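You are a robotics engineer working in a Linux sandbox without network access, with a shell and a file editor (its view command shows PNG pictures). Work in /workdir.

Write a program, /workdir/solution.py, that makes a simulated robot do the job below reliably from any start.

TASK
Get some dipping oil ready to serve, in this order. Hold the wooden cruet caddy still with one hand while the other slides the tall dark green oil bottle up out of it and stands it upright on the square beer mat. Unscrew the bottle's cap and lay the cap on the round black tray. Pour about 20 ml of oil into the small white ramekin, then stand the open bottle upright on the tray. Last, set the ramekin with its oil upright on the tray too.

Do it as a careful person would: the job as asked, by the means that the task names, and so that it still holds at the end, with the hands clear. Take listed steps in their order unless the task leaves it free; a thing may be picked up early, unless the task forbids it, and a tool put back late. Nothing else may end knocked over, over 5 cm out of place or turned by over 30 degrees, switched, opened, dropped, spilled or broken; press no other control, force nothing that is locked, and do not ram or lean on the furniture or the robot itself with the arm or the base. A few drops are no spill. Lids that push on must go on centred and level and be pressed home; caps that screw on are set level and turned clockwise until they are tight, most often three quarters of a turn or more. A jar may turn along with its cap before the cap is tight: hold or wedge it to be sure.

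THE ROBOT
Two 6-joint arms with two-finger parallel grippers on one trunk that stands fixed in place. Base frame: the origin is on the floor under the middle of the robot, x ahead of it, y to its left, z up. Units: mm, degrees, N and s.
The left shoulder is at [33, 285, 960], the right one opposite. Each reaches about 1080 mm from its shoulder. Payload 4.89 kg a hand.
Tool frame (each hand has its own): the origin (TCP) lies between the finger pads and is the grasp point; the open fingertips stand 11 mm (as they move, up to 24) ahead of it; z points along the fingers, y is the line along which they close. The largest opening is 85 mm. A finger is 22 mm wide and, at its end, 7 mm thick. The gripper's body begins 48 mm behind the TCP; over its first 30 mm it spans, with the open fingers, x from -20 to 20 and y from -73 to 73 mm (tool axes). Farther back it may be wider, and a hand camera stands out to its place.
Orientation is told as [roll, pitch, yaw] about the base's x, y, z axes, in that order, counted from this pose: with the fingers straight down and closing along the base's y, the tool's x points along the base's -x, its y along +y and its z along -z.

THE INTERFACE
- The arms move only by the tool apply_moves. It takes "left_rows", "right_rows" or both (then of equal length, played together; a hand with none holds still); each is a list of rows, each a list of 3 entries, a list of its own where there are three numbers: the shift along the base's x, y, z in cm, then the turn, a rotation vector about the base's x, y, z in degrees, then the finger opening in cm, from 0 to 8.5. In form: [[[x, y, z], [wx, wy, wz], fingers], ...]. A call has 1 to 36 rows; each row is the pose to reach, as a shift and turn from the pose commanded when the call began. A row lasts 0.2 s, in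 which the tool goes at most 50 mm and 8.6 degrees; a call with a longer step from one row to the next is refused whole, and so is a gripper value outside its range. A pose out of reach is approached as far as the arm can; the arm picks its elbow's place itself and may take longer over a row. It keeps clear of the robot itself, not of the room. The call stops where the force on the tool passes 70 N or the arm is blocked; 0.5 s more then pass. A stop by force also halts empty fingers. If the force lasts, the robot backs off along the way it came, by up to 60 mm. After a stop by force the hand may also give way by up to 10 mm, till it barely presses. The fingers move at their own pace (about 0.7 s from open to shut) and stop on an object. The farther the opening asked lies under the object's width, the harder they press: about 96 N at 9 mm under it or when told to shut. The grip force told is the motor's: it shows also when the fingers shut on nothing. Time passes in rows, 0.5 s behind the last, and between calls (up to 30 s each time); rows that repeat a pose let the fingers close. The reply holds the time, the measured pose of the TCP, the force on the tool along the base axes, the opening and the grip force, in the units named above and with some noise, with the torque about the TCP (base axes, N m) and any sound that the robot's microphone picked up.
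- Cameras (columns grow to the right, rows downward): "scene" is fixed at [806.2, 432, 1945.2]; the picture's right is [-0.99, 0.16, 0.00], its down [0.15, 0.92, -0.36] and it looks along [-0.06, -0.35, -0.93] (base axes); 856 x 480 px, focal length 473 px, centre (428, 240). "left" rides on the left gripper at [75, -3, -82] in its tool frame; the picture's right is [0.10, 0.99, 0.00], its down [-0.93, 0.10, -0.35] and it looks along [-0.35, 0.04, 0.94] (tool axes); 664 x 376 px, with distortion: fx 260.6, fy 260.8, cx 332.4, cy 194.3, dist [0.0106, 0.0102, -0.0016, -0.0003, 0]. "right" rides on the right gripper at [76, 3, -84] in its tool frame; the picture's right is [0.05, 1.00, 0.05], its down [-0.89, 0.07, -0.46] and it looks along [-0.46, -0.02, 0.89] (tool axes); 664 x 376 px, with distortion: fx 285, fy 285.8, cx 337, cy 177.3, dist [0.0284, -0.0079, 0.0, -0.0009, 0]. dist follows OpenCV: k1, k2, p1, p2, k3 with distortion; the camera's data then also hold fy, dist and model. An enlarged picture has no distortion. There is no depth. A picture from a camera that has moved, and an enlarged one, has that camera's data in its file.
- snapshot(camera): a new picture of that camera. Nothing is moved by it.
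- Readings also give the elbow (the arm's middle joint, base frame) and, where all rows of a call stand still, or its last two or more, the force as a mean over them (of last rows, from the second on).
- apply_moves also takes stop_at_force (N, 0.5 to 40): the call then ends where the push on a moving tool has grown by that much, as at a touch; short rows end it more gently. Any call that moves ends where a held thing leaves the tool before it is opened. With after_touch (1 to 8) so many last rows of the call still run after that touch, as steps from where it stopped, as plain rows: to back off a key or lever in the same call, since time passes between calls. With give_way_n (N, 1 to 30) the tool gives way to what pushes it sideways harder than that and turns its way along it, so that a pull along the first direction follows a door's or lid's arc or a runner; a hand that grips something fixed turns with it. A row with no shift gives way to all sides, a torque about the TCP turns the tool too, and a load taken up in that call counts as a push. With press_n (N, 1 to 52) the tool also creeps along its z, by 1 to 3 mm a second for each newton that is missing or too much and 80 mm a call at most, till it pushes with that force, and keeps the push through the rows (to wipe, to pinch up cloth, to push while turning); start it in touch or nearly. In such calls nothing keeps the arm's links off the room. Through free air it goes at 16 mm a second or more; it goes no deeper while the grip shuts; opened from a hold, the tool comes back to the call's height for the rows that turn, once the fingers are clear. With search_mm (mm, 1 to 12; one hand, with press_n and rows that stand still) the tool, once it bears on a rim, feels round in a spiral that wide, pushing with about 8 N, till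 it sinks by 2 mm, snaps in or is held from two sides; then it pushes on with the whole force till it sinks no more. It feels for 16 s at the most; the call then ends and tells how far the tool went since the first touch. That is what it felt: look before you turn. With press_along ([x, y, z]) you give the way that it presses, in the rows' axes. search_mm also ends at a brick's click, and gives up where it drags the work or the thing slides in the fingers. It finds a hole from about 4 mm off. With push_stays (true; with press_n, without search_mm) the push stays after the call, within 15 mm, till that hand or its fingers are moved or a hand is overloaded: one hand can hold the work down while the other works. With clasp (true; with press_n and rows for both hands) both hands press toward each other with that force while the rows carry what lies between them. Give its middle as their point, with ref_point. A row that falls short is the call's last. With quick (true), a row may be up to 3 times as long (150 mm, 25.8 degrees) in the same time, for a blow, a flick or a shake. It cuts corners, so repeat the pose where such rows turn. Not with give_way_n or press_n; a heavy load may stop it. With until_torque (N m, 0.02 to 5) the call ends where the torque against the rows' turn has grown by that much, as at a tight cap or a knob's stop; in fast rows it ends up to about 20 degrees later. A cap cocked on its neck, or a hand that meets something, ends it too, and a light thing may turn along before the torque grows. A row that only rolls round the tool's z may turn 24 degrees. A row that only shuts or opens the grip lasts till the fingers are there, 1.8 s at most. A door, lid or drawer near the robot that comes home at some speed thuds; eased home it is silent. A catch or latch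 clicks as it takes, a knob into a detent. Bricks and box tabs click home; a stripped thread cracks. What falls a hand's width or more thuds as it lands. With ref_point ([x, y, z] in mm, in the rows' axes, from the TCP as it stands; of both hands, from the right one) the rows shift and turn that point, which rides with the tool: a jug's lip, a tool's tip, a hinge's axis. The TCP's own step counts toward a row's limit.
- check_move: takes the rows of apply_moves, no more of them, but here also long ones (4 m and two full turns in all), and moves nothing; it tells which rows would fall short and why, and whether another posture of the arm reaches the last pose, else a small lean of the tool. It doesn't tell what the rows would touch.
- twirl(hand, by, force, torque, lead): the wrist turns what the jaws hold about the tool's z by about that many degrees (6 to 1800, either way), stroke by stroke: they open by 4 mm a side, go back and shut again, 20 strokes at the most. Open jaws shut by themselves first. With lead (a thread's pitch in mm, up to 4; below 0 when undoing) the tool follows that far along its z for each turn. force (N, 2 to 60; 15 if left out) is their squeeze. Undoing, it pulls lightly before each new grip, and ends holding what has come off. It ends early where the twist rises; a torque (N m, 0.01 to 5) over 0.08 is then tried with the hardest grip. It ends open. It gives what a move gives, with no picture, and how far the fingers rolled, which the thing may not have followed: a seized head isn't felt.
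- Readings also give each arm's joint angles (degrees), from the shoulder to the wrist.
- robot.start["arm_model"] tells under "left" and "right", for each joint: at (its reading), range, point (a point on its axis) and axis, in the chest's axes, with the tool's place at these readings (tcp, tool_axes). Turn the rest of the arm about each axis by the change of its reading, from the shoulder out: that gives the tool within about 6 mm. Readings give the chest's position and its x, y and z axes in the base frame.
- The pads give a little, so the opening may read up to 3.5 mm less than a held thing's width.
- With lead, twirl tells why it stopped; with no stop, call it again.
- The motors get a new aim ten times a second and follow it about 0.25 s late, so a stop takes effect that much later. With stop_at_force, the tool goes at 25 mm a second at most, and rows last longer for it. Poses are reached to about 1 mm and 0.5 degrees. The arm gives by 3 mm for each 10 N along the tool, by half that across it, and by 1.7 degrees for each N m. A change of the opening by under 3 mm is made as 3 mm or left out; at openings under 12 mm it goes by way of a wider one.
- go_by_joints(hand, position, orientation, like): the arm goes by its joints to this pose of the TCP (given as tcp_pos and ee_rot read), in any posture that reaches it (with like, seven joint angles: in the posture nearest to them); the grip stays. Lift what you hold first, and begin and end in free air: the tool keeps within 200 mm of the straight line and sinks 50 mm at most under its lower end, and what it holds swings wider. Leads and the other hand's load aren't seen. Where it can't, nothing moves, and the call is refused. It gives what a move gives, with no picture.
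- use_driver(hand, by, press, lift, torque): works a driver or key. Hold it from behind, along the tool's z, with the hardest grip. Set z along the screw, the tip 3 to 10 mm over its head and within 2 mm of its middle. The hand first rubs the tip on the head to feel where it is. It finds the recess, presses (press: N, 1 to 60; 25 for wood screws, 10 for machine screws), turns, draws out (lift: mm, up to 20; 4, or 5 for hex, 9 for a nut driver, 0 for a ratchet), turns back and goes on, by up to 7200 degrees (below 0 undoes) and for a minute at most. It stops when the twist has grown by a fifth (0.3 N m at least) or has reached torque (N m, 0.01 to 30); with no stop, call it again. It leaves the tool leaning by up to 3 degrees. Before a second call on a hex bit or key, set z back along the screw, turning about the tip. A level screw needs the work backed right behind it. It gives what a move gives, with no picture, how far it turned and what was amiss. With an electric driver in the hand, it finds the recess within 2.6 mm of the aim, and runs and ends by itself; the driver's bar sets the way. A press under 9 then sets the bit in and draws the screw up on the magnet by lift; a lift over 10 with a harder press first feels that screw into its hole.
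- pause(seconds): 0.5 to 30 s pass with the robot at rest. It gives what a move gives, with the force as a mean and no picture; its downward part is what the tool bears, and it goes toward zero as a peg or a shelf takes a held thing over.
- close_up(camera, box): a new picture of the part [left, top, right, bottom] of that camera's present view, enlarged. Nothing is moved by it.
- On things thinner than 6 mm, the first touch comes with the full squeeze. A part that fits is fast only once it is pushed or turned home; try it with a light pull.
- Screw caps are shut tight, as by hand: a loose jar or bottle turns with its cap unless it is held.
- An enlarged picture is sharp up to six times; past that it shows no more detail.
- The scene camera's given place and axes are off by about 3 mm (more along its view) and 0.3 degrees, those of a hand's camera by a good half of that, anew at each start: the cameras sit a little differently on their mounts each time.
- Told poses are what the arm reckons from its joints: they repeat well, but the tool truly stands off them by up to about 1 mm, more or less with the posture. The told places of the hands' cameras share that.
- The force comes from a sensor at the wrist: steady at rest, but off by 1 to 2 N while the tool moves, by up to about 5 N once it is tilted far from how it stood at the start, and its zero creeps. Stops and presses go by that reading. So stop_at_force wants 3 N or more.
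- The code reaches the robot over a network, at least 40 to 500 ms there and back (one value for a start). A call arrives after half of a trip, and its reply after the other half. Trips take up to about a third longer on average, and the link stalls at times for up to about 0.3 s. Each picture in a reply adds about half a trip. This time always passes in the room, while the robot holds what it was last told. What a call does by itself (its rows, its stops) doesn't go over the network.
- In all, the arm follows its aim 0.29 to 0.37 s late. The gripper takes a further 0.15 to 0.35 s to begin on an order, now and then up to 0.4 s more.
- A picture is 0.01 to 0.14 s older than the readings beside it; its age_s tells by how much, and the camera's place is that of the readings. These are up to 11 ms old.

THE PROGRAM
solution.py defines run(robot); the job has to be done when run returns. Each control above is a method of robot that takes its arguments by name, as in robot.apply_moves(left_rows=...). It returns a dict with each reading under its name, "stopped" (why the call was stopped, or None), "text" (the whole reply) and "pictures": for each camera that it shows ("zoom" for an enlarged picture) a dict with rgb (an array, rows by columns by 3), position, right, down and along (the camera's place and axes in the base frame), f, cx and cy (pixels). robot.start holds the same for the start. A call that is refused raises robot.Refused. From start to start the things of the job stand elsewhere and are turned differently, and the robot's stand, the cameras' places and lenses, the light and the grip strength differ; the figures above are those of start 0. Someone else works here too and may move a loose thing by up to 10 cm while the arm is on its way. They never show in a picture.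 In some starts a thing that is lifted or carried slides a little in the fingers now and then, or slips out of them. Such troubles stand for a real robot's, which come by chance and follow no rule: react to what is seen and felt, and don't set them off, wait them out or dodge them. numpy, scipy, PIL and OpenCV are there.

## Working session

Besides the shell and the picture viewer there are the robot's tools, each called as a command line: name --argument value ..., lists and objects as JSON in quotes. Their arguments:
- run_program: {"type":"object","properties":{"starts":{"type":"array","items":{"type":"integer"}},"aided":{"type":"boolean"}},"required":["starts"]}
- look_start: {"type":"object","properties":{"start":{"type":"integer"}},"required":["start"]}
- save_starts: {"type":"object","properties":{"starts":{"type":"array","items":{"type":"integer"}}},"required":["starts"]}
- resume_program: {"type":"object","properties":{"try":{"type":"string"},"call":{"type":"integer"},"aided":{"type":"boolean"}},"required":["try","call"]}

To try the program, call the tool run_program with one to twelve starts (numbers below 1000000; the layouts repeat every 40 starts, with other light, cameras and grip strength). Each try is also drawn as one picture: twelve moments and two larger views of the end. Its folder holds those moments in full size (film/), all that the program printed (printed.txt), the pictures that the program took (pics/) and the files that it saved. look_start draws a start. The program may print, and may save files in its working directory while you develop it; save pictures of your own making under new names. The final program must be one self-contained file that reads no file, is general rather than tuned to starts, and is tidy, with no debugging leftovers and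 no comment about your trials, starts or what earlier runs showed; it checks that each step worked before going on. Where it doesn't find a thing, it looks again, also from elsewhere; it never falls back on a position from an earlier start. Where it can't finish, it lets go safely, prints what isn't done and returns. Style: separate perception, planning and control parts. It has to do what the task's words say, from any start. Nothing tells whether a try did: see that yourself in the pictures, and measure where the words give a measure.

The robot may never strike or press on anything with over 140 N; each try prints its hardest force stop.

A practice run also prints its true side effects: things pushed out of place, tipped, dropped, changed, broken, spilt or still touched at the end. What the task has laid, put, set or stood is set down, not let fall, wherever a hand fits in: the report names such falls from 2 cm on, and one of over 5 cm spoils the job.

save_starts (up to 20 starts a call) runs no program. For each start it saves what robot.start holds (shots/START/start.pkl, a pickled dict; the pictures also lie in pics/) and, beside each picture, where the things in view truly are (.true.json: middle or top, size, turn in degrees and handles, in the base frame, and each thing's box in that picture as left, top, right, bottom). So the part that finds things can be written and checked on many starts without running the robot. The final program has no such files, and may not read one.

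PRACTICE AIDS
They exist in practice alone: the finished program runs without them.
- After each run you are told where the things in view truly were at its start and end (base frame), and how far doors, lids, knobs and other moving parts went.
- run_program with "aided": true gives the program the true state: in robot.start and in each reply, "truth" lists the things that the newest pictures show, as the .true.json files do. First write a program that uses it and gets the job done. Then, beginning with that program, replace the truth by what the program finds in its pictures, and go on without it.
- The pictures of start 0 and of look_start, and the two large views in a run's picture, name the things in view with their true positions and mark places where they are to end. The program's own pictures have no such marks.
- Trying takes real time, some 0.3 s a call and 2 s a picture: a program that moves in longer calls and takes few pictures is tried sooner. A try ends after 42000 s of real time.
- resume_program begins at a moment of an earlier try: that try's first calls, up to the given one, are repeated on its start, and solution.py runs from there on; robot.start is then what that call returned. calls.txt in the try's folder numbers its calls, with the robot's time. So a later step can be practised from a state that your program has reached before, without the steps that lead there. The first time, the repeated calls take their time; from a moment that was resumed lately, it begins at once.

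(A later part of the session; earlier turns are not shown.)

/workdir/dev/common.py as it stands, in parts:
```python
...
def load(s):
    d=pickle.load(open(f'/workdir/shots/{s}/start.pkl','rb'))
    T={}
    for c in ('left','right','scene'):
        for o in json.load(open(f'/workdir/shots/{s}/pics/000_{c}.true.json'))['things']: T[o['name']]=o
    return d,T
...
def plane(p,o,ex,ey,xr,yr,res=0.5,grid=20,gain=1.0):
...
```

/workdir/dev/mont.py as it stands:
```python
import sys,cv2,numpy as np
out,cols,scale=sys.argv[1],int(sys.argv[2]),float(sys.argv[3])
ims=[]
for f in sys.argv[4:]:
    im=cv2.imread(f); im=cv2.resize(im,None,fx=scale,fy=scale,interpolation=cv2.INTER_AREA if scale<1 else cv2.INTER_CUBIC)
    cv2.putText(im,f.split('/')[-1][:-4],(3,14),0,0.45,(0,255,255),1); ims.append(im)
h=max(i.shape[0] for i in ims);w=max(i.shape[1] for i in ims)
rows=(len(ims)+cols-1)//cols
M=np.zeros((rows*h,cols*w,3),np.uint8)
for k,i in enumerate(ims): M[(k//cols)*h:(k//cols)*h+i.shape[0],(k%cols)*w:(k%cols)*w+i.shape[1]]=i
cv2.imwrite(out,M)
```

```bash
cd /workdir && cat parts/10_see.py parts/12_clutter.py
```

```text
# =============================================================================
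# Perception
# =============================================================================

class View:
    """A picture with the camera that took it."""

    def __init__(self, camera, picture):
        self.camera = camera
        self.rgb = np.asarray(picture["rgb"])
        self.size = np.array(self.rgb.shape[1::-1])
        axes = np.column_stack([picture["right"], picture["down"], picture["along"]])
        self.pose = frame(picture["position"], Rotation.from_matrix(axes).as_matrix())
        self.focal = np.array([picture["f"], picture.get("fy", picture["f"])], float)
        self.centre = np.array([picture["cx"], picture["cy"]], float) - 0.5
        self.distortion = picture.get("dist")

    @property
    def eye(self):
        return origin(self.pose)

    def project(self, points):
        """Pixel coordinates and depths of points."""
        local = (np.asarray(points, float) - self.eye) @ self.pose[:3, :3]
        xy = local[..., :2] / np.maximum(local[..., 2:], 1.0)
        if self.distortion is not None:
            k1, k2, p1, p2, k3 = self.distortion
            x, y = np.moveaxis(np.clip(xy, -1.5, 1.5), -1, 0)
            r2 = x * x + y * y
            xy = xy * (1 + r2 * (k1 + r2 * (k2 + r2 * k3)))[..., None] + np.stack(
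                [2 * p1 * x * y + p2 * (r2 + 2 * x * x), p1 * (r2 + 2 * y * y) + 2 * p2 * x * y], -1)
        return xy * self.focal + self.centre, local[..., 2]

    def pixels_per_mm(self, point):
        return self.focal[0] / max(self.project(point)[1], 40.0)

    def log_colour(self, shrink=1.0, blur=1.0):
        """The picture in logarithms, where shade and colour cast only add a constant."""
        rgb = self.rgb.astype(np.float32)
        if shrink < 1.0:
            rgb = cv2.resize(rgb, None, fx=shrink, fy=shrink, interpolation=cv2.INTER_AREA)
        return np.log(cv2.GaussianBlur(rgb, (0, 0), blur) + 12.0)

    def open_pixels(self, balls, point):
        """1 where none of the balls (x, y, z, radius) stands in front of a point's distance."""
        mask = np.ones(self.rgb.shape[:2], np.uint8)
        balls = balls[norm(balls[:, :3] - self.eye) < norm(point - self.eye) + 20.0]
        balls = balls[self.project(balls[:, :3])[1] > balls[:, 3] + 5.0]
        sight = unit(balls[:, :3] - self.eye)
        across = unit(np.cross(sight, self.pose[:3, 1]))
        circle = heading(np.arange(0, 360, 30))[:, :2] @ np.stack([across, np.cross(sight, across)], 1)
        for corners in self.project(balls[:, None, :3] + balls[:, None, 3:] * circle)[0]:
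            cv2.fillConvexPoly(mask, np.clip(corners, -2e4, 2e4).round().astype(np.int32), 0)
        return mask


def sample(image, uv, outside=None):
    """Bilinear samples of an image; beyond its border they repeat it, or take the value given."""
    flat = uv.reshape(-1, 2).astype(np.float32)
    padded = np.resize(flat, (len(flat) // 1024 + 1, 1024, 2))
    border = cv2.BORDER_REPLICATE if outside is None else cv2.BORDER_CONSTANT
    values = cv2.remap(image.astype(np.float32, copy=False), padded, None, cv2.INTER_LINEAR,
                       borderMode=border, borderValue=(outside or 0,) * 4)
    return values.reshape((-1,) + image.shape[2:])[:len(flat)].reshape(uv.shape[:-1] + image.shape[2:])


# How the inner side of an edge differs from the outer one, as weights of log red, green and blue.
WHITER, LIGHTER, DARKER, GREYER, WARMER, UNLIKE = range(6)
CONTRASTS = np.array([(0, .4, .6), (.6, .4, 0), (-.6, -.2, -.2), (-1.3, .1, .7),
                      (1.3, .5, -1.5), (.4, .3, .3)], np.float32)


class Outline:
    """The edges by which a thing is recognised.

    Each is a point and a direction on a rod; the edge is that rod's right-hand
    silhouette.  It shows when the line of sight has a positive share along its facing.
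    """

    def __init__(self, *pieces):
        columns = [np.concatenate(column) for column in zip(*pieces)]
        self.points, self.tangents, self.radii, self.kinds, self.facings = columns
        self.middle = (self.points.min(0) + self.points.max(0)) / 2

    @staticmethod
    def piece(curve, kind, radius=0.0, facing=(0, 0, 0)):
        points, tangents = curve
        return (points, tangents, np.broadcast_to(radius, len(points)),
                np.full(len(points), kind), np.broadcast_to(facing, points.shape))

    @staticmethod
    def rod(curve, kind, radius):
        return [Outline.piece((curve[0], sign * curve[1]), kind, radius) for sign in (1, -1)]

    def seen(self, view, pose):
        """Edge points, their pixels, outward pixel normals, and which of them show."""
        centres = transform(pose, self.points)
        sight = unit(centres - view.eye)
        tangents = unit(rotate(pose, self.tangents))
        outward = np.cross(sight, tangents)
        points = centres + self.radii[:, None] * unit(outward)
        uv, depth = view.project(points)
        along = unit(view.project(points + tangents)[0] - uv)
        shows = ((np.sum(rotate(pose, self.facings) * sight, -1) >= 0)
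                 & (norm(outward) > 0.22) & (depth > 30.0))
        return points, uv, np.stack([-along[..., 1], along[..., 0]], -1), shows


def ramekin_outline():
    rim = ring(RAMEKIN_RADIUS - RAMEKIN_BEAD, RAMEKIN_HEIGHT - RAMEKIN_BEAD, 56)
    foot = ring(40.2, 3.0, 40)
    radial = lambda curve: unit(curve[0] * (1, 1, 0))
    return Outline(Outline.piece(rim, WHITER, RAMEKIN_BEAD, radial(rim) - 0.06 * EZ),
                   Outline.piece((rim[0][::2], -rim[1][::2]), UNLIKE, RAMEKIN_BEAD, -radial(rim)[::2]),
                   Outline.piece(foot, WHITER, 3.0, -radial(foot) + 0.1 * EZ))


def mat_outline():
    corners = np.array(rectangle(MAT_HALF, MAT_HALF, MAT_THICKNESS))
    return Outline(*[Outline.piece(resample([0.88 * a + 0.12 * b, 0.12 * a + 0.88 * b], 6.0), WHITER)
                     for a, b in zip(corners[:-1], corners[1:])])


def tray_outline():
    return Outline(Outline.piece(ring(TRAY_RADIUS - 2.0, TRAY_RIM - 2.0, 72), GREYER, 2.0))


def caddy_outline():
    pieces = Outline.rod(resample(handle_curve(), 22.0), WARMER, ROD_RADIUS)
    inner = resample(rectangle(*(CADDY_HALF - CADDY_BOARD), CADDY_WALL - 1.0)[::-1], 19.0)
    outer = resample(rectangle(*CADDY_HALF, CADDY_WALL - 1.0), 20.5)
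    return Outline(*pieces, Outline.piece(inner, LIGHTER),
                   Outline.piece(outer, UNLIKE, facing=np.cross(outer[1], EZ)))


def bottle_outline(capped, lowest=0.0):
    """The bottle from a height up: a caddy hides what is below its wall."""
    axis = resample([(lowest + 10.0) * EZ, 284.0 * EZ], 9.0)
    pieces = Outline.rod(axis, DARKER, np.interp(axis[0][:, 2], *BOTTLE_PROFILE.T))
    top = ring(CAP_RADIUS - 0.3, CAP_TOP, 24) if capped else ring(11.0, BOTTLE_HEIGHT, 16)
    if capped:
        pieces += Outline.rod(resample([297.0 * EZ, 314.0 * EZ], 5.0), UNLIKE, CAP_RADIUS)
        pieces.append(Outline.piece(top, UNLIKE))
    else:
        pieces.append(Outline.piece(top, DARKER, facing=top[0] * (1, 1, 0)))
    if not lowest:
        foot = ring(26.5, 1.0, 20)
        pieces.append(Outline.piece(foot, DARKER, facing=-foot[0] * (1, 1, 0)))
    return Outline(*pieces)


OUTLINES = {"ramekin": ramekin_outline(), "mat": mat_outline(),
            "tray": tray_outline(), "caddy": caddy_outline()}
SEARCH_STEP, SEARCH_TILE, DIRECTIONS = 4.0, 60.0, 24


def edge_agreement(colour, kind, normals, at=None, faint=0.02):
    """How well the gradient of one contrast fits outward normals: 0 .. 1, at pixels or everywhere."""
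    channel = colour @ CONTRASTS[kind]
    slope = np.dstack([cv2.Sobel(channel, cv2.CV_32F, *order, scale=-1 / 8) for order in ((1, 0), (0, 1))])
    if at is not None:
        slope = sample(slope, at)
    slope /= np.sqrt(np.sum(slope * slope, -1, keepdims=True) + np.float32(faint ** 2))
    cosine = slope @ normals.T.astype(np.float32) if at is None else np.sum(slope * normals, -1)
    square = np.square(cosine if kind == UNLIKE else np.maximum(cosine, 0))
    return square * square


def search(view, outline, open_pixels, poses, reach, keep=3):
    """The best matches among the poses, each shifted level by up to reach (x, y)."""
    middle = transform(poses[0], outline.middle[None])[0]
    shrink = min(1.0, 0.5 / view.pixels_per_mm(middle))
    colour = view.log_colour(shrink, 1.0)
    height, width = colour.shape[:2]
    mask = cv2.resize(open_pixels, (width, height), interpolation=cv2.INTER_NEAREST)[..., None]
    kinds, kind_index = np.unique(outline.kinds, return_inverse=True)
    normals = heading(np.arange(DIRECTIONS) * 360.0 / DIRECTIONS)[:, :2]
    votes = np.zeros((len(kinds) + 1, DIRECTIONS, height + 2, width + 2), np.int8)
    for layer, kind in zip(votes, kinds):
        layer[:, 1:-1, 1:-1] = np.moveaxis((edge_agreement(colour, kind, normals) - 0.2) * 100 * mask, -1, 0)

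    reach = np.broadcast_to(reach, 2)
    tiles = grid(spread(reach[0], SEARCH_TILE), spread(reach[1], SEARCH_TILE), [0])
    steps = grid(*[spread(min(r, SEARCH_TILE / 2), SEARCH_STEP) for r in reach]).astype(np.float32)
    matches = []
    for tile in tiles:
        anchors = frame(tile) @ poses
        points, uv, normal, shows = outline.seen(view, anchors)
        if np.mean(np.all((uv > 0) & (uv < view.size), -1)) < 0.15:
            continue
        drift = np.stack([view.project(points + axis)[0] - uv for axis in (EX, EY)], -1) * shrink
        pixel = ((uv + 0.5) * shrink + 1.0).astype(np.float32)[..., None] + drift.astype(np.float32) @ steps.T
        direction = np.round(azimuth(normal) * DIRECTIONS / 360.0).astype(int) % DIRECTIONS
        layer = np.where(shows, kind_index, len(kinds)) * DIRECTIONS + direction
        index = (layer[..., None].astype(np.int32) * (height + 2)
                 + np.clip(pixel[..., 1, :], 0, height + 1).astype(np.int32)) * (width + 2)
        index += np.clip(pixel[..., 0, :], 0, width + 1).astype(np.int32)
        total = votes.take(index).sum(1, dtype=np.int32)
        which, step = np.unravel_index(total.argmax(), total.shape)
        matches.append((total[which, step], frame((*steps[step], 0)) @ anchors[which]))
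    best = []
    for _, pose in sorted(matches, key=lambda match: -match[0]):
        if len(best) < keep and all(norm(origin(pose) - origin(other)) > 15.0 for other in best):
            best.append(pose)
    return best


def nudge(pose, freedom, amounts):
    """A pose changed in its own frame: shifted (x, y, z), turned (X, Y, Z) or widened (s)."""
    for letter, amount in zip(freedom, amounts):
        if letter == "s":
            pose = pose @ np.diag([1 + amount / 100, 1 + amount / 100, 1, 1])
        else:
            axis = np.eye(3)["xyz".index(letter.lower())]
            pose = pose @ (slide(axis, amount) if letter.islower() else turn(axis, amount))
    return pose


def nearest_edges(colour, outline, uv, normals, reach):
    """For each edge of an outline: how many pixels outward the picture's edge lies, and its strength."""
    offsets = np.linspace(-reach, reach, 33)
    profile = np.exp(sample(colour, uv[:, None] + offsets[:, None] * normals[:, None]))
    profile /= profile.mean(1, keepdims=True)
    slope = -np.gradient(np.einsum("msc,mc->ms", profile, CONTRASTS[outline.kinds]), offsets, axis=1)
    slope = np.where(outline.kinds[:, None] == UNLIKE, np.abs(slope), slope)
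    peaks = (slope[:, 1:-1] >= slope[:, :-2]) & (slope[:, 1:-1] > slope[:, 2:])
    merit = peaks * np.maximum(slope[:, 1:-1], 0) * (1 - 0.7 * (offsets[1:-1] / reach) ** 2)
    rows, peak = np.arange(len(uv)), merit.argmax(1) + 1
    before, top, after = (slope[rows, peak + k] for k in (-1, 0, 1))
    fraction = np.clip(0.5 * (after - before) / np.maximum(2 * top - before - after, 1e-6), -1, 1)
    return offsets[peak] + fraction * (offsets[1] - offsets[0]), merit.max(1)


@dataclass
class Sighting:
    pose: np.ndarray
    match: float      # share of the edges in sight that were found
    in_sight: float   # share of the outline that nothing hides
    view: View

    @property
    def merit(self):
        return (self.match - 0.3) * self.in_sight ** 0.5

    @property
    def convincing(self):
        return self.in_sight > 0.35 and self.merit > 0.25


def refine(views, masks, outline, pose, freedom):
    """Pull an outline onto the edges of one or more views."""
    middle = transform(pose, outline.middle[None])[0]
    scales = [view.pixels_per_mm(middle) for view in views]
    colours = [view.log_colour(blur=max(0.7, 0.4 * scale)) for view, scale in zip(views, scales)]
    for reach in (7.0, 5.0, 4.0, 3.0, 2.0, 2.0):
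        slopes, gaps, weights = [], [], []
        for view, mask, scale, colour in zip(views, masks, scales, colours):
            _, uv, normals, shows = outline.seen(view, pose)
            gap, strength = nearest_edges(colour, outline, uv, normals, max(reach * scale, 2.0))
            moved = [outline.seen(view, nudge(pose, letter, [0.1]))[1] - uv for letter in freedom]
            slopes.append(np.einsum("kmc,mc->mk", moved, normals) / (0.1 * scale))
            gaps.append(gap / scale)
            weights.append(shows * (sample(mask, uv, 0) > 0.99) * np.minimum(strength / 0.03, 1.0))
        slope, gap, weight = np.vstack(slopes), np.concatenate(gaps), np.concatenate(weights)
        change = np.zeros(len(freedom))
        for _ in range(6):
            trust = weight / (1 + ((gap - slope @ change) / (0.35 * reach)) ** 2) ** 2
            change = np.linalg.solve(slope.T * trust @ slope + 0.01 * np.eye(len(freedom)), slope.T * trust @ gap)
        pose = nudge(pose, freedom, change)

    found = in_sight = total = 0
    for view, mask, scale, colour in zip(views, masks, scales, colours):
        _, uv, normals, shows = outline.seen(view, pose)
        gap, strength = nearest_edges(colour, outline, uv, normals, max(3.0 * scale, 2.5))
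        agreement = np.zeros(len(uv))
        for kind in np.unique(outline.kinds):
            own = outline.kinds == kind
            agreement[own] = edge_agreement(colour, kind, normals[own], (uv + gap[:, None] * normals)[own], 0.012)
        visible = shows & (sample(mask, uv, 0) > 0.99)
        found += np.sum(visible & (strength > 0) & (np.abs(gap) < 0.5 + 1.2 * scale) & (agreement > 0.5))
        in_sight, total = in_sight + visible.sum(), total + shows.sum()
    return Sighting(pose, found / max(in_sight, 1), in_sight / max(total, 1), views[0])


def sight(view, outline, poses, reach, freedom, balls):
    """The best fit of an outline near any of the poses, or None; balls may hide parts of it."""
    mask = view.open_pixels(balls, transform(poses[0], outline.middle[None])[0])
    fits = [refine([view], [mask], outline, pose, freedom) for pose in search(view, outline, mask, poses, reach)]
    return max(fits, key=lambda fit: fit.merit, default=None)


def variants(name, position):
    """The ways a thing can stand at a position, and what a fit may change about them."""
    if name == "tray":
        return np.array([nudge(frame(position), "s", [size]) for size in spread(14.0, 2.0)]), "xys"
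    if name == "caddy":
        return upright(position, np.arange(0.0, 180.0, 5.0)), "xyZ"
    if name == "mat":
        return upright(position, np.arange(0.0, 90.0, 7.5)), "xyZ"
    return frame(position)[None], "xy"


CLUTTER_CELL, CLUTTER_TOP = 8.0, 320.0
TABLE_X, TABLE_Y = np.arange(440.0, 1350.0, CLUTTER_CELL), np.arange(-800.0, 1000.0, CLUTTER_CELL)


def outside_hull(corners, points):
    """How far points lie outside the level convex hull of the corners."""
    sides = ConvexHull(corners[:, :2]).equations
    return (points[..., :2] @ sides[:, :2].T + sides[:, 2]).max(-1)


def sharp_patches(marked, brightness):
    """The marked patches with a sharp border: things have one, a sheen has none."""
    count, labels = cv2.connectedComponents(marked)
    kernel = np.ones((3, 3), np.uint8)
    border = marked > cv2.erode(marked, kernel)
    sharp = cv2.morphologyEx(brightness, cv2.MORPH_GRADIENT, kernel)[border] > 0.4
    keep = np.bincount(labels[border], sharp, count) > 12 + 0.35 * np.bincount(labels[border], None, count)
    return keep[labels].astype(np.uint8)


def clutter_heights(views, table_z, known, balls):
    """Heights of the other things on the table, such as a standing menu, cell by cell.

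    A cell is built up as far as its column looks pale from above, unless a hand's
    camera sees bare table at its foot.  Outside the scene camera's view the hands'
    cameras decide.  Known holds points of the things of the job; the balls cover
    these things and the arms.
    """
    levels = np.arange(5.0, CLUTTER_TOP, 10.0)
    points = grid(TABLE_X, TABLE_Y, table_z + levels).reshape(len(TABLE_X), len(TABLE_Y), -1, 3)
    feet = points[:, :, 0]
    slack = cv2.getStructuringElement(cv2.MORPH_ELLIPSE, (7, 7))
    from_above = np.zeros(points.shape[:3])
    pale_votes, bare_foot = np.zeros(feet.shape[:2]), np.zeros(feet.shape[:2], bool)
    for view in views:
        colour, uv = view.log_colour(blur=0.5), view.project(points)[0]
        mask = view.open_pixels(balls, view.eye - 1e4 * EZ)
        between = uv[outside_hull(known, feet) < 0, 0]
        table = sample(colour, between)[sample(mask, between, 0) > 0.99]
        if len(table) < 50:
            continue
        red, green, blue = np.moveaxis(colour - np.median(table, 0), -1, 0)
        pale = sharp_patches(((green > 0.3) & (blue > 0.45)) * mask, green.copy())
        unlike = (np.hypot(red - green, blue - green) > 0.18) | (np.abs(green) > 0.45)
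        pale, unlike = (sample((2.0 * cv2.dilate(marked * mask, slack) - 1.0) * mask, uv, 0)
                        for marked in (pale, unlike))
        if view.camera == "scene":
            from_above = pale
        else:
            pale_votes += pale[..., 3:15].mean(-1) > 0.4
            bare_foot |= unlike[..., :6].mean(-1) < -0.5
    rise = np.cumsum(from_above + 0.01, -1)
    heights = np.where(rise.max(-1) >= 4.0, levels[rise.argmax(-1)] + 10.0, 0.0)
    heights[(np.abs(from_above).sum(-1) < 4.0) & (rise[..., -1] > 0) & (pale_votes >= 2)] = CLUTTER_TOP
    heights[bare_foot | (cKDTree(known[:, :2]).query(feet[..., :2])[0] < 18.0)] = 0.0
    return heights
```

```bash
cd /workdir && cat dev/common.py dev/explib.py dev/build.sh dev/t1.py dev/t2.py dev/t3.py; ls runs
```

```text
import json,pickle,numpy as np,cv2
def load(s):
    d=pickle.load(open(f'/workdir/shots/{s}/start.pkl','rb'))
    T={}
    for c in ('left','right','scene'):
        for o in json.load(open(f'/workdir/shots/{s}/pics/000_{c}.true.json'))['things']: T[o['name']]=o
    return d,T
def proj(p,X):
    X=np.asarray(X,float)-p['position']
    z=X@p['along']; return np.stack([p['cx']+p['f']*(X@p['right'])/z,p['cy']+p.get('fy',p['f'])*(X@p['down'])/z],-1)
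def ortho(p,z,x0=450,x1=1400,y0=-650,y1=950,res=4):
    xs=np.arange(x1,x0,-res);ys=np.arange(y1,y0,-res)
    X,Y=np.meshgrid(xs,ys,indexing='ij')
    uv=proj(p,np.stack([X,Y,np.full(X.shape,z)],-1)).astype(np.float32)
    return cv2.remap(p['rgb'],uv[...,0],uv[...,1],cv2.INTER_LINEAR)
def projd(p,X):
    X=np.asarray(X,float)-np.asarray(p['position'])
    z=X@np.asarray(p['along']);x=X@np.asarray(p['right'])/z;y=X@np.asarray(p['down'])/z
    if 'dist' in p:
        k1,k2,p1,p2,k3=p['dist'];r2=x*x+y*y;g=1+k1*r2+k2*r2**2+k3*r2**3
        x,y=x*g+2*p1*x*y+p2*(r2+2*x*x),y*g+p1*(r2+2*y*y)+2*p2*x*y
    return np.stack([p['cx']+p['f']*x,p['cy']+p.get('fy',p['f'])*y],-1)
def pic(path):
    p={k:(np.array(v) if isinstance(v,list) else v) for k,v in json.load(open(path+'.json')).items()}
    p['rgb']=cv2.imread(path+'.png')[...,::-1].copy();return p
def plane(p,o,ex,ey,xr,yr,res=0.5,grid=20,gain=1.0):
    xs=np.arange(xr[0],xr[1],res);ys=np.arange(yr[1],yr[0],-res)
    X,Y=np.meshgrid(xs,ys)
    uv=projd(p,np.asarray(o)+X[...,None]*np.asarray(ex)+Y[...,None]*np.asarray(ey)).astype(np.float32)
    im=cv2.remap(p['rgb'],uv[...,0],uv[...,1],cv2.INTER_CUBIC)
    im=(255*(im/255.)**(1/gain)).astype(np.uint8)
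    if grid:
        o2=im.copy()
        for x in range(int(np.ceil(xr[0]/grid))*grid,int(xr[1]),grid):
            u=int((x-xr[0])/res);cv2.line(o2,(u,0),(u,9999),(0,255,255),1);cv2.putText(im,str(x),(u,10),0,0.35,(0,255,255),1)
        for y in range(int(np.ceil(yr[0]/grid))*grid,int(yr[1]),grid):
            v=int((yr[1]-y)/res);cv2.line(o2,(0,v),(9999,v),(0,255,255),1);cv2.putText(im,str(y),(0,v),0,0.35,(0,255,255),1)
        im=cv2.addWeighted(im,0.8,o2,0.2,0)
    return im
def save(n,ims):
    h=max(i.shape[0] for i in ims)
    cv2.imwrite(n,np.hstack([np.pad(i,((0,h-i.shape[0]),(0,0),(0,0))) for i in ims])[...,::-1])
NAMES={'caddy':'cruet caddy','mat':'beer mat','tray':'round tray','ramekin':'ramekin','bottle':'tall oil bottle'}
def tpose(S,o): return S.upright([*o['centre'][:2],o['foot_top_z'][0]],o['yaw'])
def draw(view,outline,pose,im=None,k=1):
    im=cv2.resize(view.rgb,None,fx=k,fy=k,interpolation=cv2.INTER_CUBIC) if im is None else im
    _,uv,n,sh=outline.seen(view,pose)
    for a,b in zip((uv[sh]+.5)*k-.5,n[sh]): cv2.line(im,tuple(a.round().astype(int)),tuple((a+3*b).round().astype(int)),(0,255,0),1)
    return im
import numpy as np, pickle, time
from scipy.spatial.transform import Rotation as Rot
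R0=np.diag([-1.,1,-1]);Z=np.array([0,0,1.])
def ori(yaw,pitch,roll=0): return Rot.from_euler('yz',[-(90-pitch),yaw],degrees=True).as_matrix()@R0@Rot.from_euler('z',roll,degrees=True).as_matrix()
def rot(ax,deg): return Rot.from_rotvec(np.array(ax,float)*deg,degrees=True).as_matrix()
def proj(p,X):
    X=np.asarray(X,float)-p['position']
    z=X@p['along']; return np.stack([p['cx']+p['f']*(X@p['right'])/z,p['cy']+p.get('fy',p['f'])*(X@p['down'])/z],-1),z
class B:
    def __init__(s,robot): s.robot=robot;s.r=robot.start;s.g={'left':85,'right':85}
    def pose(s,h): return np.array(s.r[h+'_tcp_pos']),Rot.from_euler('xyz',s.r[h+'_ee_rot'],degrees=True).as_matrix()@R0
    def show(s,h):
        r=s.r;print(r['time_s'],h,r['stopped'],r[h+'_tcp_pos'],r[h+'_force'],r[h+'_moment'],r[h+'_grip_width'],r[h+'_gripper_force'],[round(x) for x in r[h+'_joint angles']],{k:v for k,v in r.items() if not k.startswith(('left_','right_','chest','time','text','truth','pict','stopped','left joints','right joints'))})
    def go(s,h,p=None,R=None,g=None,v=30,d=None,**kw):
        p0,Ra=s.pose(h); w=np.zeros(3) if R is None else Rot.from_matrix(R@Ra.T).as_rotvec(degrees=True)
        d=np.array(d,float) if d is not None else np.zeros(3) if p is None else np.array(p)-p0
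        if g is not None: s.g[h]=g
        n=int(max(np.linalg.norm(d)/v,np.linalg.norm(w)/6))+1
        s.r=s.robot.apply_moves(**{h+'_rows':[[(d*k/n/10).tolist(),(w*k/n).tolist(),s.g[h]/10] for k in range(1,n+1)]},**kw)
        s.show(h)
    def zoom(s,c,p,X,rad):
        uv,z=proj(p,X);k=rad*p['f']/z
        try: return s.robot.close_up(camera=c,box=[int(uv[0]-k),int(uv[1]-k),int(uv[0]+k),int(uv[1]+k)])
        except s.robot.Refused as e: print('refused',e,uv,k)
cat /workdir/parts/*.py > /workdir/dev/sol.py
import sys,time;sys.path.insert(0,'/workdir/dev')
from common import *
import sol as S
for s in map(int,sys.argv[1:]):
    d,T=load(s);v=S.View('scene',d['pictures']['scene']);o=f'{s:2d}'
    for n in S.OUTLINES:
        t=time.time();poses,fr=S.variants(n,[850,150,745])
        mask=np.ones(v.rgb.shape[:2],np.uint8)
        fits=sorted([S.refine([v],[mask],S.OUTLINES[n],p,fr) for p in S.search(v,S.OUTLINES[n],mask,poses,(390,750))],key=lambda f:-f.merit)
        f=fits[0];e=S.origin(f.pose)[:2]-T[NAMES[n]]['centre'][:2]
        o+=f' |{n[0]} {np.hypot(*e):3.0f} {f.match:.2f} {fits[1].match:.2f}'
    print(o,f'{time.time()-t:.1f}s',flush=True)
import sys,time;sys.path.insert(0,'/workdir/dev')
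from common import *
import sol as S
np.set_printoptions(linewidth=220,precision=1,suppress=True)
n=sys.argv[1];O=S.OUTLINES[n];G=[];ims=[];K={k:[] for k in range(6)};errs=[]
for s in [0,4,9,11,13,15,18,24,34,36,38,39]:
    d,T=load(s);o=pickle.load(open(f'runs/010_start{s}/out.pkl','rb'));tp=tpose(S,T[NAMES[n]]);line=f'{s:2d}'
    for c in ('scene','left','right'):
        v=S.View(c,o[c,NAMES[n]]);poses,fr=S.variants(n,S.origin(tp))
        f=S.sight(v,O,poses,28,fr+'z',np.zeros((0,4)))
        e=S.origin(f.pose)-S.origin(tp);r=S.unit(S.origin(tp)-v.eye);errs.append(e@r/S.norm(S.origin(tp)-v.eye)*100)
        line+=f' | lat {S.norm(e-(e@r)*r):4.1f} dep% {errs[-1]:5.1f} m {f.match:.2f}'
        if n=='caddy': line+=f' yaw {(S.yaw_of(f.pose)-S.yaw_of(tp)+90)%180-90:4.1f}'
        sc=v.pixels_per_mm(S.origin(f.pose)+O.middle);col=v.log_colour(blur=max(.7,.4*sc))
        _,uv,nn,sh=O.seen(v,f.pose);g,st=S.nearest_edges(col,O,uv,nn,3*sc);G.append(np.where(sh&(st>.01),g/sc,np.nan))
        if s in(4,13):
            im=draw(v,O,f.pose);h,w,_=im.shape;ims.append(cv2.resize(im[:,w//2-h//2:w//2+h//2],(440,440)))
    print(line)
G=np.array(G);print('median dep',np.median(np.reshape(errs,(-1,3)),0));print(np.nanmedian(G,0))
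cv2.imwrite('/tmp/a.png',np.vstack([np.hstack(ims[:3]),np.hstack(ims[3:])])[...,::-1])
import sys,time;sys.path.insert(0,'/workdir/dev')
from common import *
import sol as S
ims=[]
for s in [0,4,9,11,13,15,18,24,34,36,38,39]:
    d,T=load(s);o=pickle.load(open(f'runs/010_start{s}/out.pkl','rb'));P={n:tpose(S,T[NAMES[n]]) for n in NAMES};z=P['caddy'][2,3]
    def B(n,pts,r): return np.c_[S.transform(P[n],np.array(pts,float)),np.broadcast_to(r,len(pts))]
    g=S.grid(S.spread(180,25),S.spread(180,25),[10]);g=g[S.norm(g)<T['round tray']['size'][0]/2]
    balls=np.vstack([B('tray',g,22),B('mat',S.grid(S.spread(40,20),S.spread(40,20),[0]),20),B('ramekin',[[0,0,23]],58),B('caddy',S.resample(S.handle_curve(),8)[0],11),B('caddy',S.grid([-50,0,50],[-50,0,50],[45]),55),B('bottle',[[0,0,300]],25)])
    H=S.ConvexHull(balls[:,:2]);g=S.grid(S.TABLE_X,S.TABLE_Y,[z]);g=g[(g[:,:2]@H.equations[:,:2].T+H.equations[:,2]).max(1)<0]
    t=time.time();h=S.clutter_heights([S.View(c,o[c]) for c in('scene','left','right')],z,np.vstack([balls[:,:3],B('caddy',S.grid(S.spread(80,20),S.spread(80,20),[0]),1)[:,:3],B('ramekin',S.ring(40,0,20)[0],1)[:,:3]]),balls)
    im=ortho(o['scene'],z,440,1352,-800,1000,4.5).copy();hh=cv2.resize(h[::-1,::-1],im.shape[1::-1],interpolation=cv2.INTER_NEAREST)
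    col=cv2.applyColorMap((hh/330*255).astype(np.uint8),cv2.COLORMAP_JET)[...,::-1];im[hh>0]=(0.3*im+.7*col)[hh>0]
    cv2.putText(im,str(s),(5,20),0,0.7,(255,255,0),2);ims.append(im)
print(time.time()-t)
cv2.imwrite('/tmp/a.png',np.vstack([np.hstack(ims[i*4:i*4+4]) for i in range(3)])[...,::-1])
003_start0
004_start7
005_start7
006_start7
007_start7
008_start7
009_start7
010_start0
010_start11
010_start13
010_start15
010_start18
010_start24
010_start34
010_start36
010_start38
010_start39
010_start4
010_start9
```

```bash
cd /workdir && python dev/mont.py /tmp/a.png 2 0.9 shots/0/pics/000_scene.png shots/9/pics/000_scene.png shots/38/pics/000_scene.png shots/34/pics/000_scene.png && cat shots/0/pics/000_scene.true.json | head -c 3500; python - <<'E'
import sys;sys.path.insert(0,'dev')
from common import *
for s in range(40):
    d,T=load(s)
    c=T['cruet caddy'];b=T['tall oil bottle']
    f=lambda n:'%4d,%4d'%tuple(T[n]['centre'][:2])
    v=np.array(b['centre'][:2])-c['centre'][:2]
    print(s,'cad',f('cruet caddy'),'yaw %4d'%c['yaw'],'bdir %4d'%np.degrees(np.arctan2(v[1],v[0])),'mat',f('beer mat'),'ram',f('ramekin'),'tray',f('round tray'),int(T['round tray']['size'][0]),[(k[:8],[int(x) for x in o['centre'][:2]],[int(x) for x in o['size']]) for k,o in T.items() if 'menu' in k or 'card' in k])
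print(set(k for s in range(40) for k in load(s)[1]))
E
```

```text
{"time_s": 0.0, "things": [{"name": "cruet caddy", "centre": [969.0, 30.0, 933.0], "size": [160.0, 171.0, 385.0], "yaw": 118.0, "tilt": 0, "foot_top_z": [741.0, 1126.0], "box": [289, 204, 387, 315]}, {"name": "tall oil bottle", "centre": [993.0, -4.0, 905.0], "size": [54.0, 54.0, 313.0], "yaw": -82.0, "tilt": 0, "foot_top_z": [749.0, 1062.0], "box": [304, 215, 344, 271]}, {"name": "beer mat", "centre": [1000.0, -141.0, 741.0], "size": [100.0, 100.0, 2.0], "yaw": 72.0, "tilt": 0, "foot_top_z": [741.0, 742.0], "box": [307, 198, 349, 234]}, {"name": "round tray", "centre": [816.0, 254.0, 752.0], "size": [364.0, 364.0, 23.0], "yaw": 74.0, "tilt": 0, "foot_top_z": [741.0, 764.0], "box": [340, 276, 488, 427]}, {"name": "ramekin", "centre": [757.0, -31.0, 764.0], "size": [90.0, 88.0, 46.0], "yaw": -16.0, "tilt": 0, "foot_top_z": [741.0, 787.0], "box": [403, 218, 437, 255]}]}0 cad  969,  30 yaw  118 bdir  -54 mat 1000,-141 ram  757, -31 tray  816, 254 364 []
1 cad 1033,  -6 yaw   76 bdir -111 mat  889,-210 ram  726,-241 tray  806, 303 374 []
2 cad  943,  56 yaw  110 bdir  -82 mat  954,-306 ram  698,-228 tray  808, 413 333 []
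3 cad  949,  20 yaw  -85 bdir   81 mat  913,-195 ram  754,  35 tray  745, 470 333 []
4 cad  956, 185 yaw  124 bdir  -67 mat 1002,  27 ram  812,-128 tray  807, 426 343 []
5 cad 1021, -64 yaw  -19 bdir  142 mat  858,-209 ram  857,-369 tray  799, 355 344 []
6 cad  818,  -5 yaw -113 bdir   56 mat 1018,-222 ram  802,-227 tray  861, 348 371 []
7 cad  951,  21 yaw    7 bdir  176 mat  696, -52 ram  689,-264 tray  775, 330 346 []
8 cad  878, 213 yaw   11 bdir -173 mat  909,-186 ram  638, 204 tray  758, 740 327 []Traceback (most recent call last):
  File "<stdin>", line 8, in <module>
KeyError: 'size'
```

View /tmp/a.png

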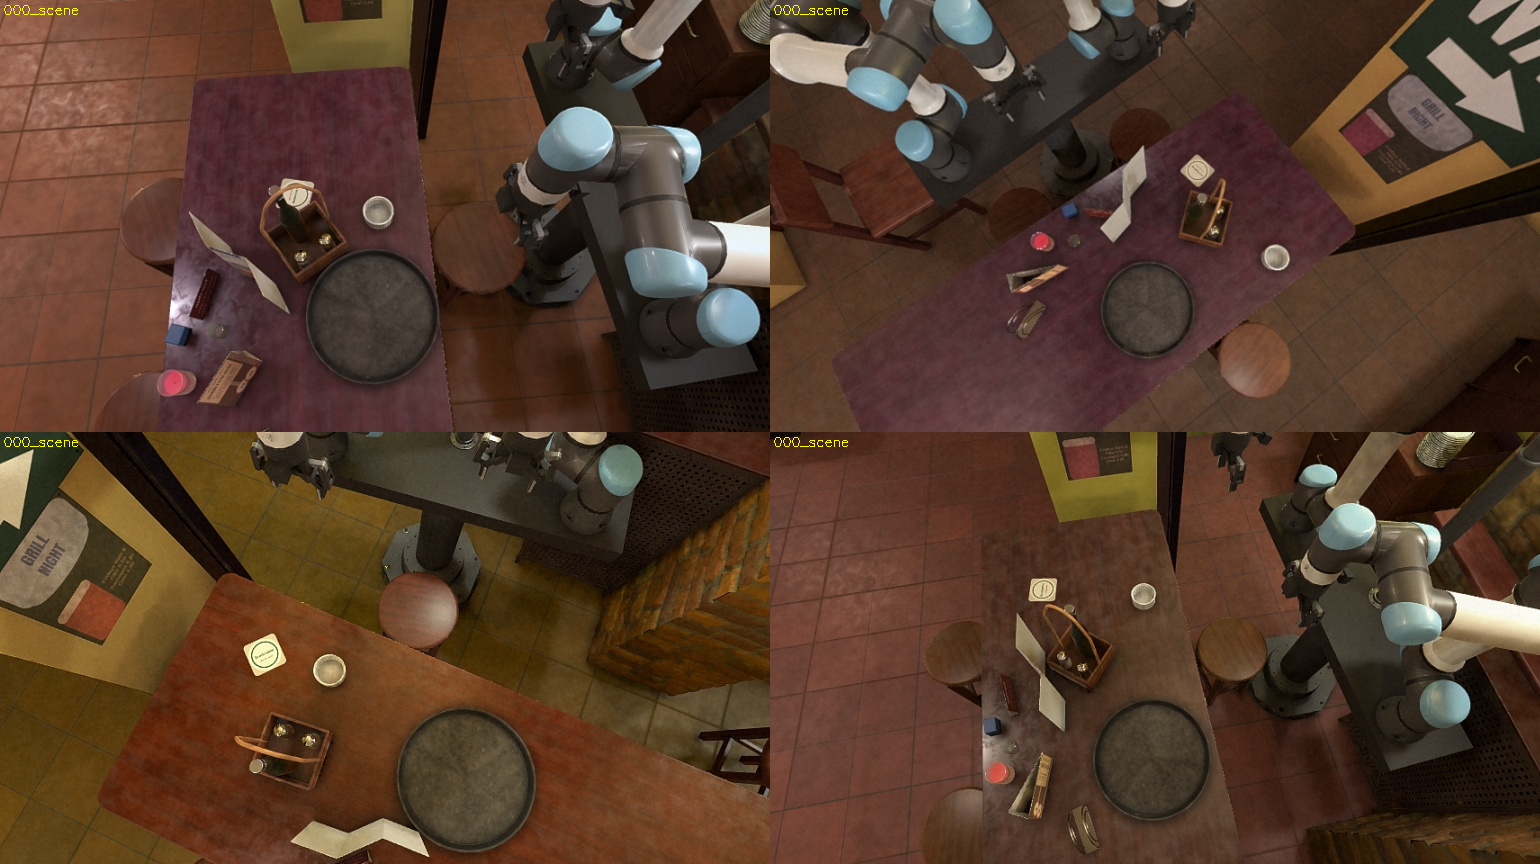

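```bash
cd /workdir && python - <<'E'
import sys;sys.path.insert(0,'dev')
from common import *
for s in range(40):
    d,T=load(s)
    c=T['cruet caddy'];b=T['tall oil bottle']
    f=lambda n:'%4d,%4d'%tuple(T[n]['centre'][:2])
    v=np.array(b['centre'][:2])-c['centre'][:2]
    print('%2d'%s,'cad',f('cruet caddy'),'yaw %4d'%c['yaw'],'bdir %4d'%np.degrees(np.arctan2(v[1],v[0])),'mat',f('beer mat'),'ram',f('ramekin'),'tray',f('round tray'),int(T['round tray']['size'][0]),'cam',d['pictures']['scene']['position'].round() if hasattr(d['pictures']['scene']['position'],'round') else np.round(d['pictures']['scene']['position']))
print(set(k for s in range(40) for k in load(s)[1]))
d,T=load(9);print([o for k,o in T.items() if 'menu' in k or 'card' in k])
print({k:v for k,v in d.items() if k not in('pictures','text','arm_model')})
print(d['arm_model'])
E
```

```text
 0 cad  969,  30 yaw  118 bdir  -54 mat 1000,-141 ram  757, -31 tray  816, 254 364 cam [ 806.  432. 1945.]
 1 cad 1033,  -6 yaw   76 bdir -111 mat  889,-210 ram  726,-241 tray  806, 303 374 cam [ 933.  404. 1936.]
 2 cad  943,  56 yaw  110 bdir  -82 mat  954,-306 ram  698,-228 tray  808, 413 333 cam [ 779.  436. 2031.]
 3 cad  949,  20 yaw  -85 bdir   81 mat  913,-195 ram  754,  35 tray  745, 470 333 cam [ 622.  380. 2045.]
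 4 cad  956, 185 yaw  124 bdir  -67 mat 1002,  27 ram  812,-128 tray  807, 426 343 cam [ 668.  123. 1954.]
 5 cad 1021, -64 yaw  -19 bdir  142 mat  858,-209 ram  857,-369 tray  799, 355 344 cam [ 726. -142. 2034.]
 6 cad  818,  -5 yaw -113 bdir   56 mat 1018,-222 ram  802,-227 tray  861, 348 371 cam [ 720.  349. 2054.]
 7 cad  951,  21 yaw    7 bdir  176 mat  696, -52 ram  689,-264 tray  775, 330 346 cam [ 848.  294. 2288.]
 8 cad  878, 213 yaw   11 bdir -173 mat  909,-186 ram  638, 204 tray  758, 740 327 cam [1013.  571. 2041.]
 9 cad  846, 193 yaw   35 bdir -133 mat  674, 312 ram 1118, 301 tray  961,-175 334 cam [ 937. -116. 2016.]
10 cad  983,   5 yaw   91 bdir  -86 mat 1027,-164 ram  653,-340 tray  829, 255 327 cam [ 837. -119. 1937.]
11 cad  903, 101 yaw  -90 bdir  104 mat  993,-172 ram  674, 149 tray  788, 476 376 cam [ 976.  219. 2078.]
12 cad  926,   7 yaw  174 bdir   -1 mat  972,-183 ram  690,-255 tray  770, 345 365 cam [ 812.  -78. 1965.]
13 cad  961,  42 yaw  105 bdir  -60 mat 1009,-362 ram  786,-140 tray  791, 278 336 cam [ 879.  258. 2050.]
14 cad  773,  76 yaw  161 bdir   -4 mat  904,-240 ram  971,  29 tray  837, 427 331 cam [ 591.  460. 2019.]
15 cad  943,  53 yaw  111 bdir  -55 mat  735,-397 ram  759,-212 tray  817, 459 336 cam [ 658.  280. 2107.]
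16 cad  826, 109 yaw   74 bdir -101 mat  943,-231 ram  652,  56 tray  720, 547 339 cam [ 591.  308. 2127.]
17 cad  909,   0 yaw  153 bdir  -42 mat  955,-360 ram  817,-208 tray  753, 408 377 cam [ 847.  258. 2077.]
18 cad 1012,  30 yaw   13 bdir -158 mat 1082,-174 ram  818,-230 tray  796, 405 369 cam [ 891.  396. 1997.]
19 cad  938, 214 yaw  -16 bdir  175 mat  888,-283 ram  734,-211 tray  748, 593 359 cam [ 897.  -75. 2089.]
20 cad  945, 128 yaw  123 bdir  -57 mat  918,-184 ram  599,-170 tray  819, 528 352 cam [ 880.  -89. 2011.]
21 cad  838, 121 yaw  -92 bdir   73 mat  984,-249 ram  802,-178 tray  806, 460 363 cam [ 517.  531. 2050.]
22 cad  926, 371 yaw   38 bdir -132 mat  842, 132 ram  647, 305 tray  666, 760 363 cam [ 657.  431. 2070.]
23 cad  937,  66 yaw  -96 bdir   68 mat  866,-208 ram  698, 111 tray  765, 375 369 cam [ 840.  121. 1955.]
24 cad  889, 116 yaw  -45 bdir  155 mat  773, 353 ram  958, 338 tray 1053,-225 342 cam [1032.  -49. 2092.]
25 cad 1026, -34 yaw  -26 bdir  160 mat  945,-404 ram  863,-191 tray  881, 295 349 cam [ 912.  285. 2002.]
26 cad  959,  86 yaw  113 bdir  -49 mat  933,-133 ram  720, -77 tray  811, 323 337 cam [ 814.  -41. 1988.]
27 cad  853,  12 yaw  176 bdir    1 mat  846,-244 ram  673,-249 tray  769, 506 371 cam [ 788.  329. 2024.]
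28 cad  798,  -3 yaw  -13 bdir  149 mat  722,-206 ram  690, 141 tray  771, 518 349 cam [ 874.  169. 2019.]
29 cad  878, 387 yaw  108 bdir  -62 mat  913, -28 ram  645, 131 tray  710, 775 327 cam [ 955.  300. 2078.]
30 cad  937,-128 yaw  -64 bdir  130 mat 1043,-368 ram  707,-356 tray  839, 362 329 cam [ 946.  -51. 2081.]
31 cad 1005, 151 yaw   89 bdir -112 mat  859,-135 ram  752, 118 tray  848, 536 355 cam [1016.  346. 2037.]
32 cad  885, -52 yaw   -8 bdir  164 mat 1060,-299 ram  748,   8 tray  824, 248 358 cam [ 987.   77. 2088.]
33 cad  992,  74 yaw -178 bdir   -2 mat  834,-340 ram  774, -15 tray  819, 364 349 cam [1213.  313. 2275.]
34 cad 1009, -48 yaw   47 bdir -128 mat 1108,-375 ram  743,-236 tray  851, 332 371 cam [ 882.  488. 2010.]
35 cad  951,  63 yaw -145 bdir   46 mat  767,-127 ram  651,  55 tray  746, 452 351 cam [ 904.  246. 1968.]
36 cad  901, 188 yaw  -99 bdir   93 mat 1053,  49 ram  626,  74 tray  764, 597 365 cam [1064.  309. 1965.]
37 cad  987,  52 yaw  117 bdir  -71 mat  986,-294 ram  750,  -1 tray  818, 367 341 cam [ 793. -117. 2067.]
38 cad  992,-191 yaw  180 bdir   -4 mat  760,-372 ram  753,-167 tray  920, 279 376 cam [ 929.   48. 1982.]
39 cad  955, 155 yaw   13 bdir -154 mat  866,-212 ram  755,  89 tray  841, 468 375 cam [ 827.  302. 2047.]
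{'beer mat', 'tall oil bottle', 'lid', 'round tray', 'cruet caddy', 'folding drinks menu', 'menu left panel', 'ramekin'}
[{'name': 'menu left panel', 'centre': [576.0, 87.0, 893.0], 'moves': 'turns', 'axis': [0.0, 0.0, -1.0], 'pivot': [588.0, 37.0, 747.0], 'now': 41.0, 'shut_open': [172.0, 0.0], 'box': [392, 162, 418, 218]}]
{'stopped': None, 'time_s': 0.0, 'left_tcp_pos': [449.8, 334.4, 1233.3], 'left_ee_rot': [0.0, 0.0, -0.1], 'left_force': [0.0, 0.0, 0.0], 'left_moment': [0.0, 0.0, 0.0], 'left_grip_width': 85.1, 'left_gripper_force': 0.0, 'left_joint angles': [-7.2, -14.0, 0.0, 88.7, 74.8, 90.0, -7.3], 'left_elbow': [-41.1, 399.9, 1372.2], 'right_tcp_pos': [379.5, -80.6, 1263.6], 'right_ee_rot': [0.0, 0.0, 0.0], 'right_force': [0.0, 0.0, 0.0], 'right_moment': [0.0, 0.0, 0.0], 'right_grip_width': 85.1, 'right_gripper_force': 0.0, 'right_joint angles': [30.0, -3.5, 0.0, 75.5, 71.9, 90.0, 30.0], 'right_elbow': [34.0, -427.1, 1383.8], 'chest position': [-0.2, 0.0, 959.9], 'chest axes': [[1.0, -0.0003, 0.0], [0.0003, 1.0, 0.0], [0.0, 0.0, 1.0]]}
{'left': {'at': [-7.24, -13.96, 0.0, 88.75, 74.78, 89.98, -7.32], 'range': [[-170.0, 170.0], [-95.0, 112.0], [0.0, 0.0], [2.0, 164.0], [-66.0, 273.0], [-170.0, 170.0], [-175.0, 175.0]], 'point': [[60.0, 420.0, 0.0], [77.4, 283.1, 0.0], [77.4, 283.1, 0.0], [-40.8, 400.1, 412.4], [334.4, 447.8, 515.3], [350.4, 321.8, 515.3], [449.6, 334.4, 415.3]], 'axis': [[0.0, 0.0, -1.0], [-0.1261, 0.992, 0.0], [0.0, 0.0, 0.0], [-0.1261, 0.992, 0.0], [0.1261, -0.992, 0.0], [0.992, 0.1261, -0.0001], [0.0, 0.0003, 1.0]], 'slides': [False, False, False, False, False, False, False], 'tcp': [449.6, 334.4, 273.3], 'tool_axes': [[-1.0, 0.0014, 0.0], [0.0014, 1.0, -0.0003], [0.0, -0.0003, -1.0]]}, 'right': {'at': [30.02, -3.53, 0.0, 75.48, 71.93, 89.96, 30.04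], 'range': [[-170.0, 170.0], [-95.0, 112.0], [0.0, 0.0], [2.0, 164.0], [-66.0, 273.0], [-170.0, 170.0], [-175.0, 175.0]], 'point': [[60.0, -420.0, 0.0], [-9.0, -300.5, 0.0], [-9.0, -300.5, 0.0], [33.8, -427.0, 424.2], [356.5, -240.6, 545.7], [293.0, -130.6, 545.7], [379.5, -80.6, 445.6]], 'axis': [[0.0, 0.0, 1.0], [-0.5003, 0.8659, 0.0], [0.0, 0.0, 0.0], [-0.5003, 0.8659, 0.0], [0.5003, -0.8659, 0.0], [-0.8659, -0.5003, 0.0002], [-0.0005, 0.0004, -1.0]], 'slides': [False, False, False, False, False, False, False], 'tcp': [379.5, -80.5, 303.6], 'tool_axes': [[-1.0, 0.0005, 0.0005], [0.0005, 1.0, 0.0004], [-0.0005, 0.0004, -1.0]]}}
```

```bash
cd /workdir && python - <<'E'
import sys;sys.path.insert(0,'dev')
from common import *
ims=[]
for s in [22,29,8,19,36,20,4,28]:
    d,T=load(s);p=d['pictures']['scene'];p={k:(np.array(v) if isinstance(v,list) else v) for k,v in p.items()}
    im=plane(p,[0,0,745],[0,-1,0],[1,0,0],(-700,900),(0,1400),res=4,grid=200,gain=1.5)
    cv2.putText(im,str(s),(30,40),0,0.8,(255,255,0),2);ims.append(im)
cv2.imwrite('/tmp/a.png',np.vstack([np.hstack(ims[:4]),np.hstack(ims[4:])])[...,::-1])
E
```

```text
(no output)
```

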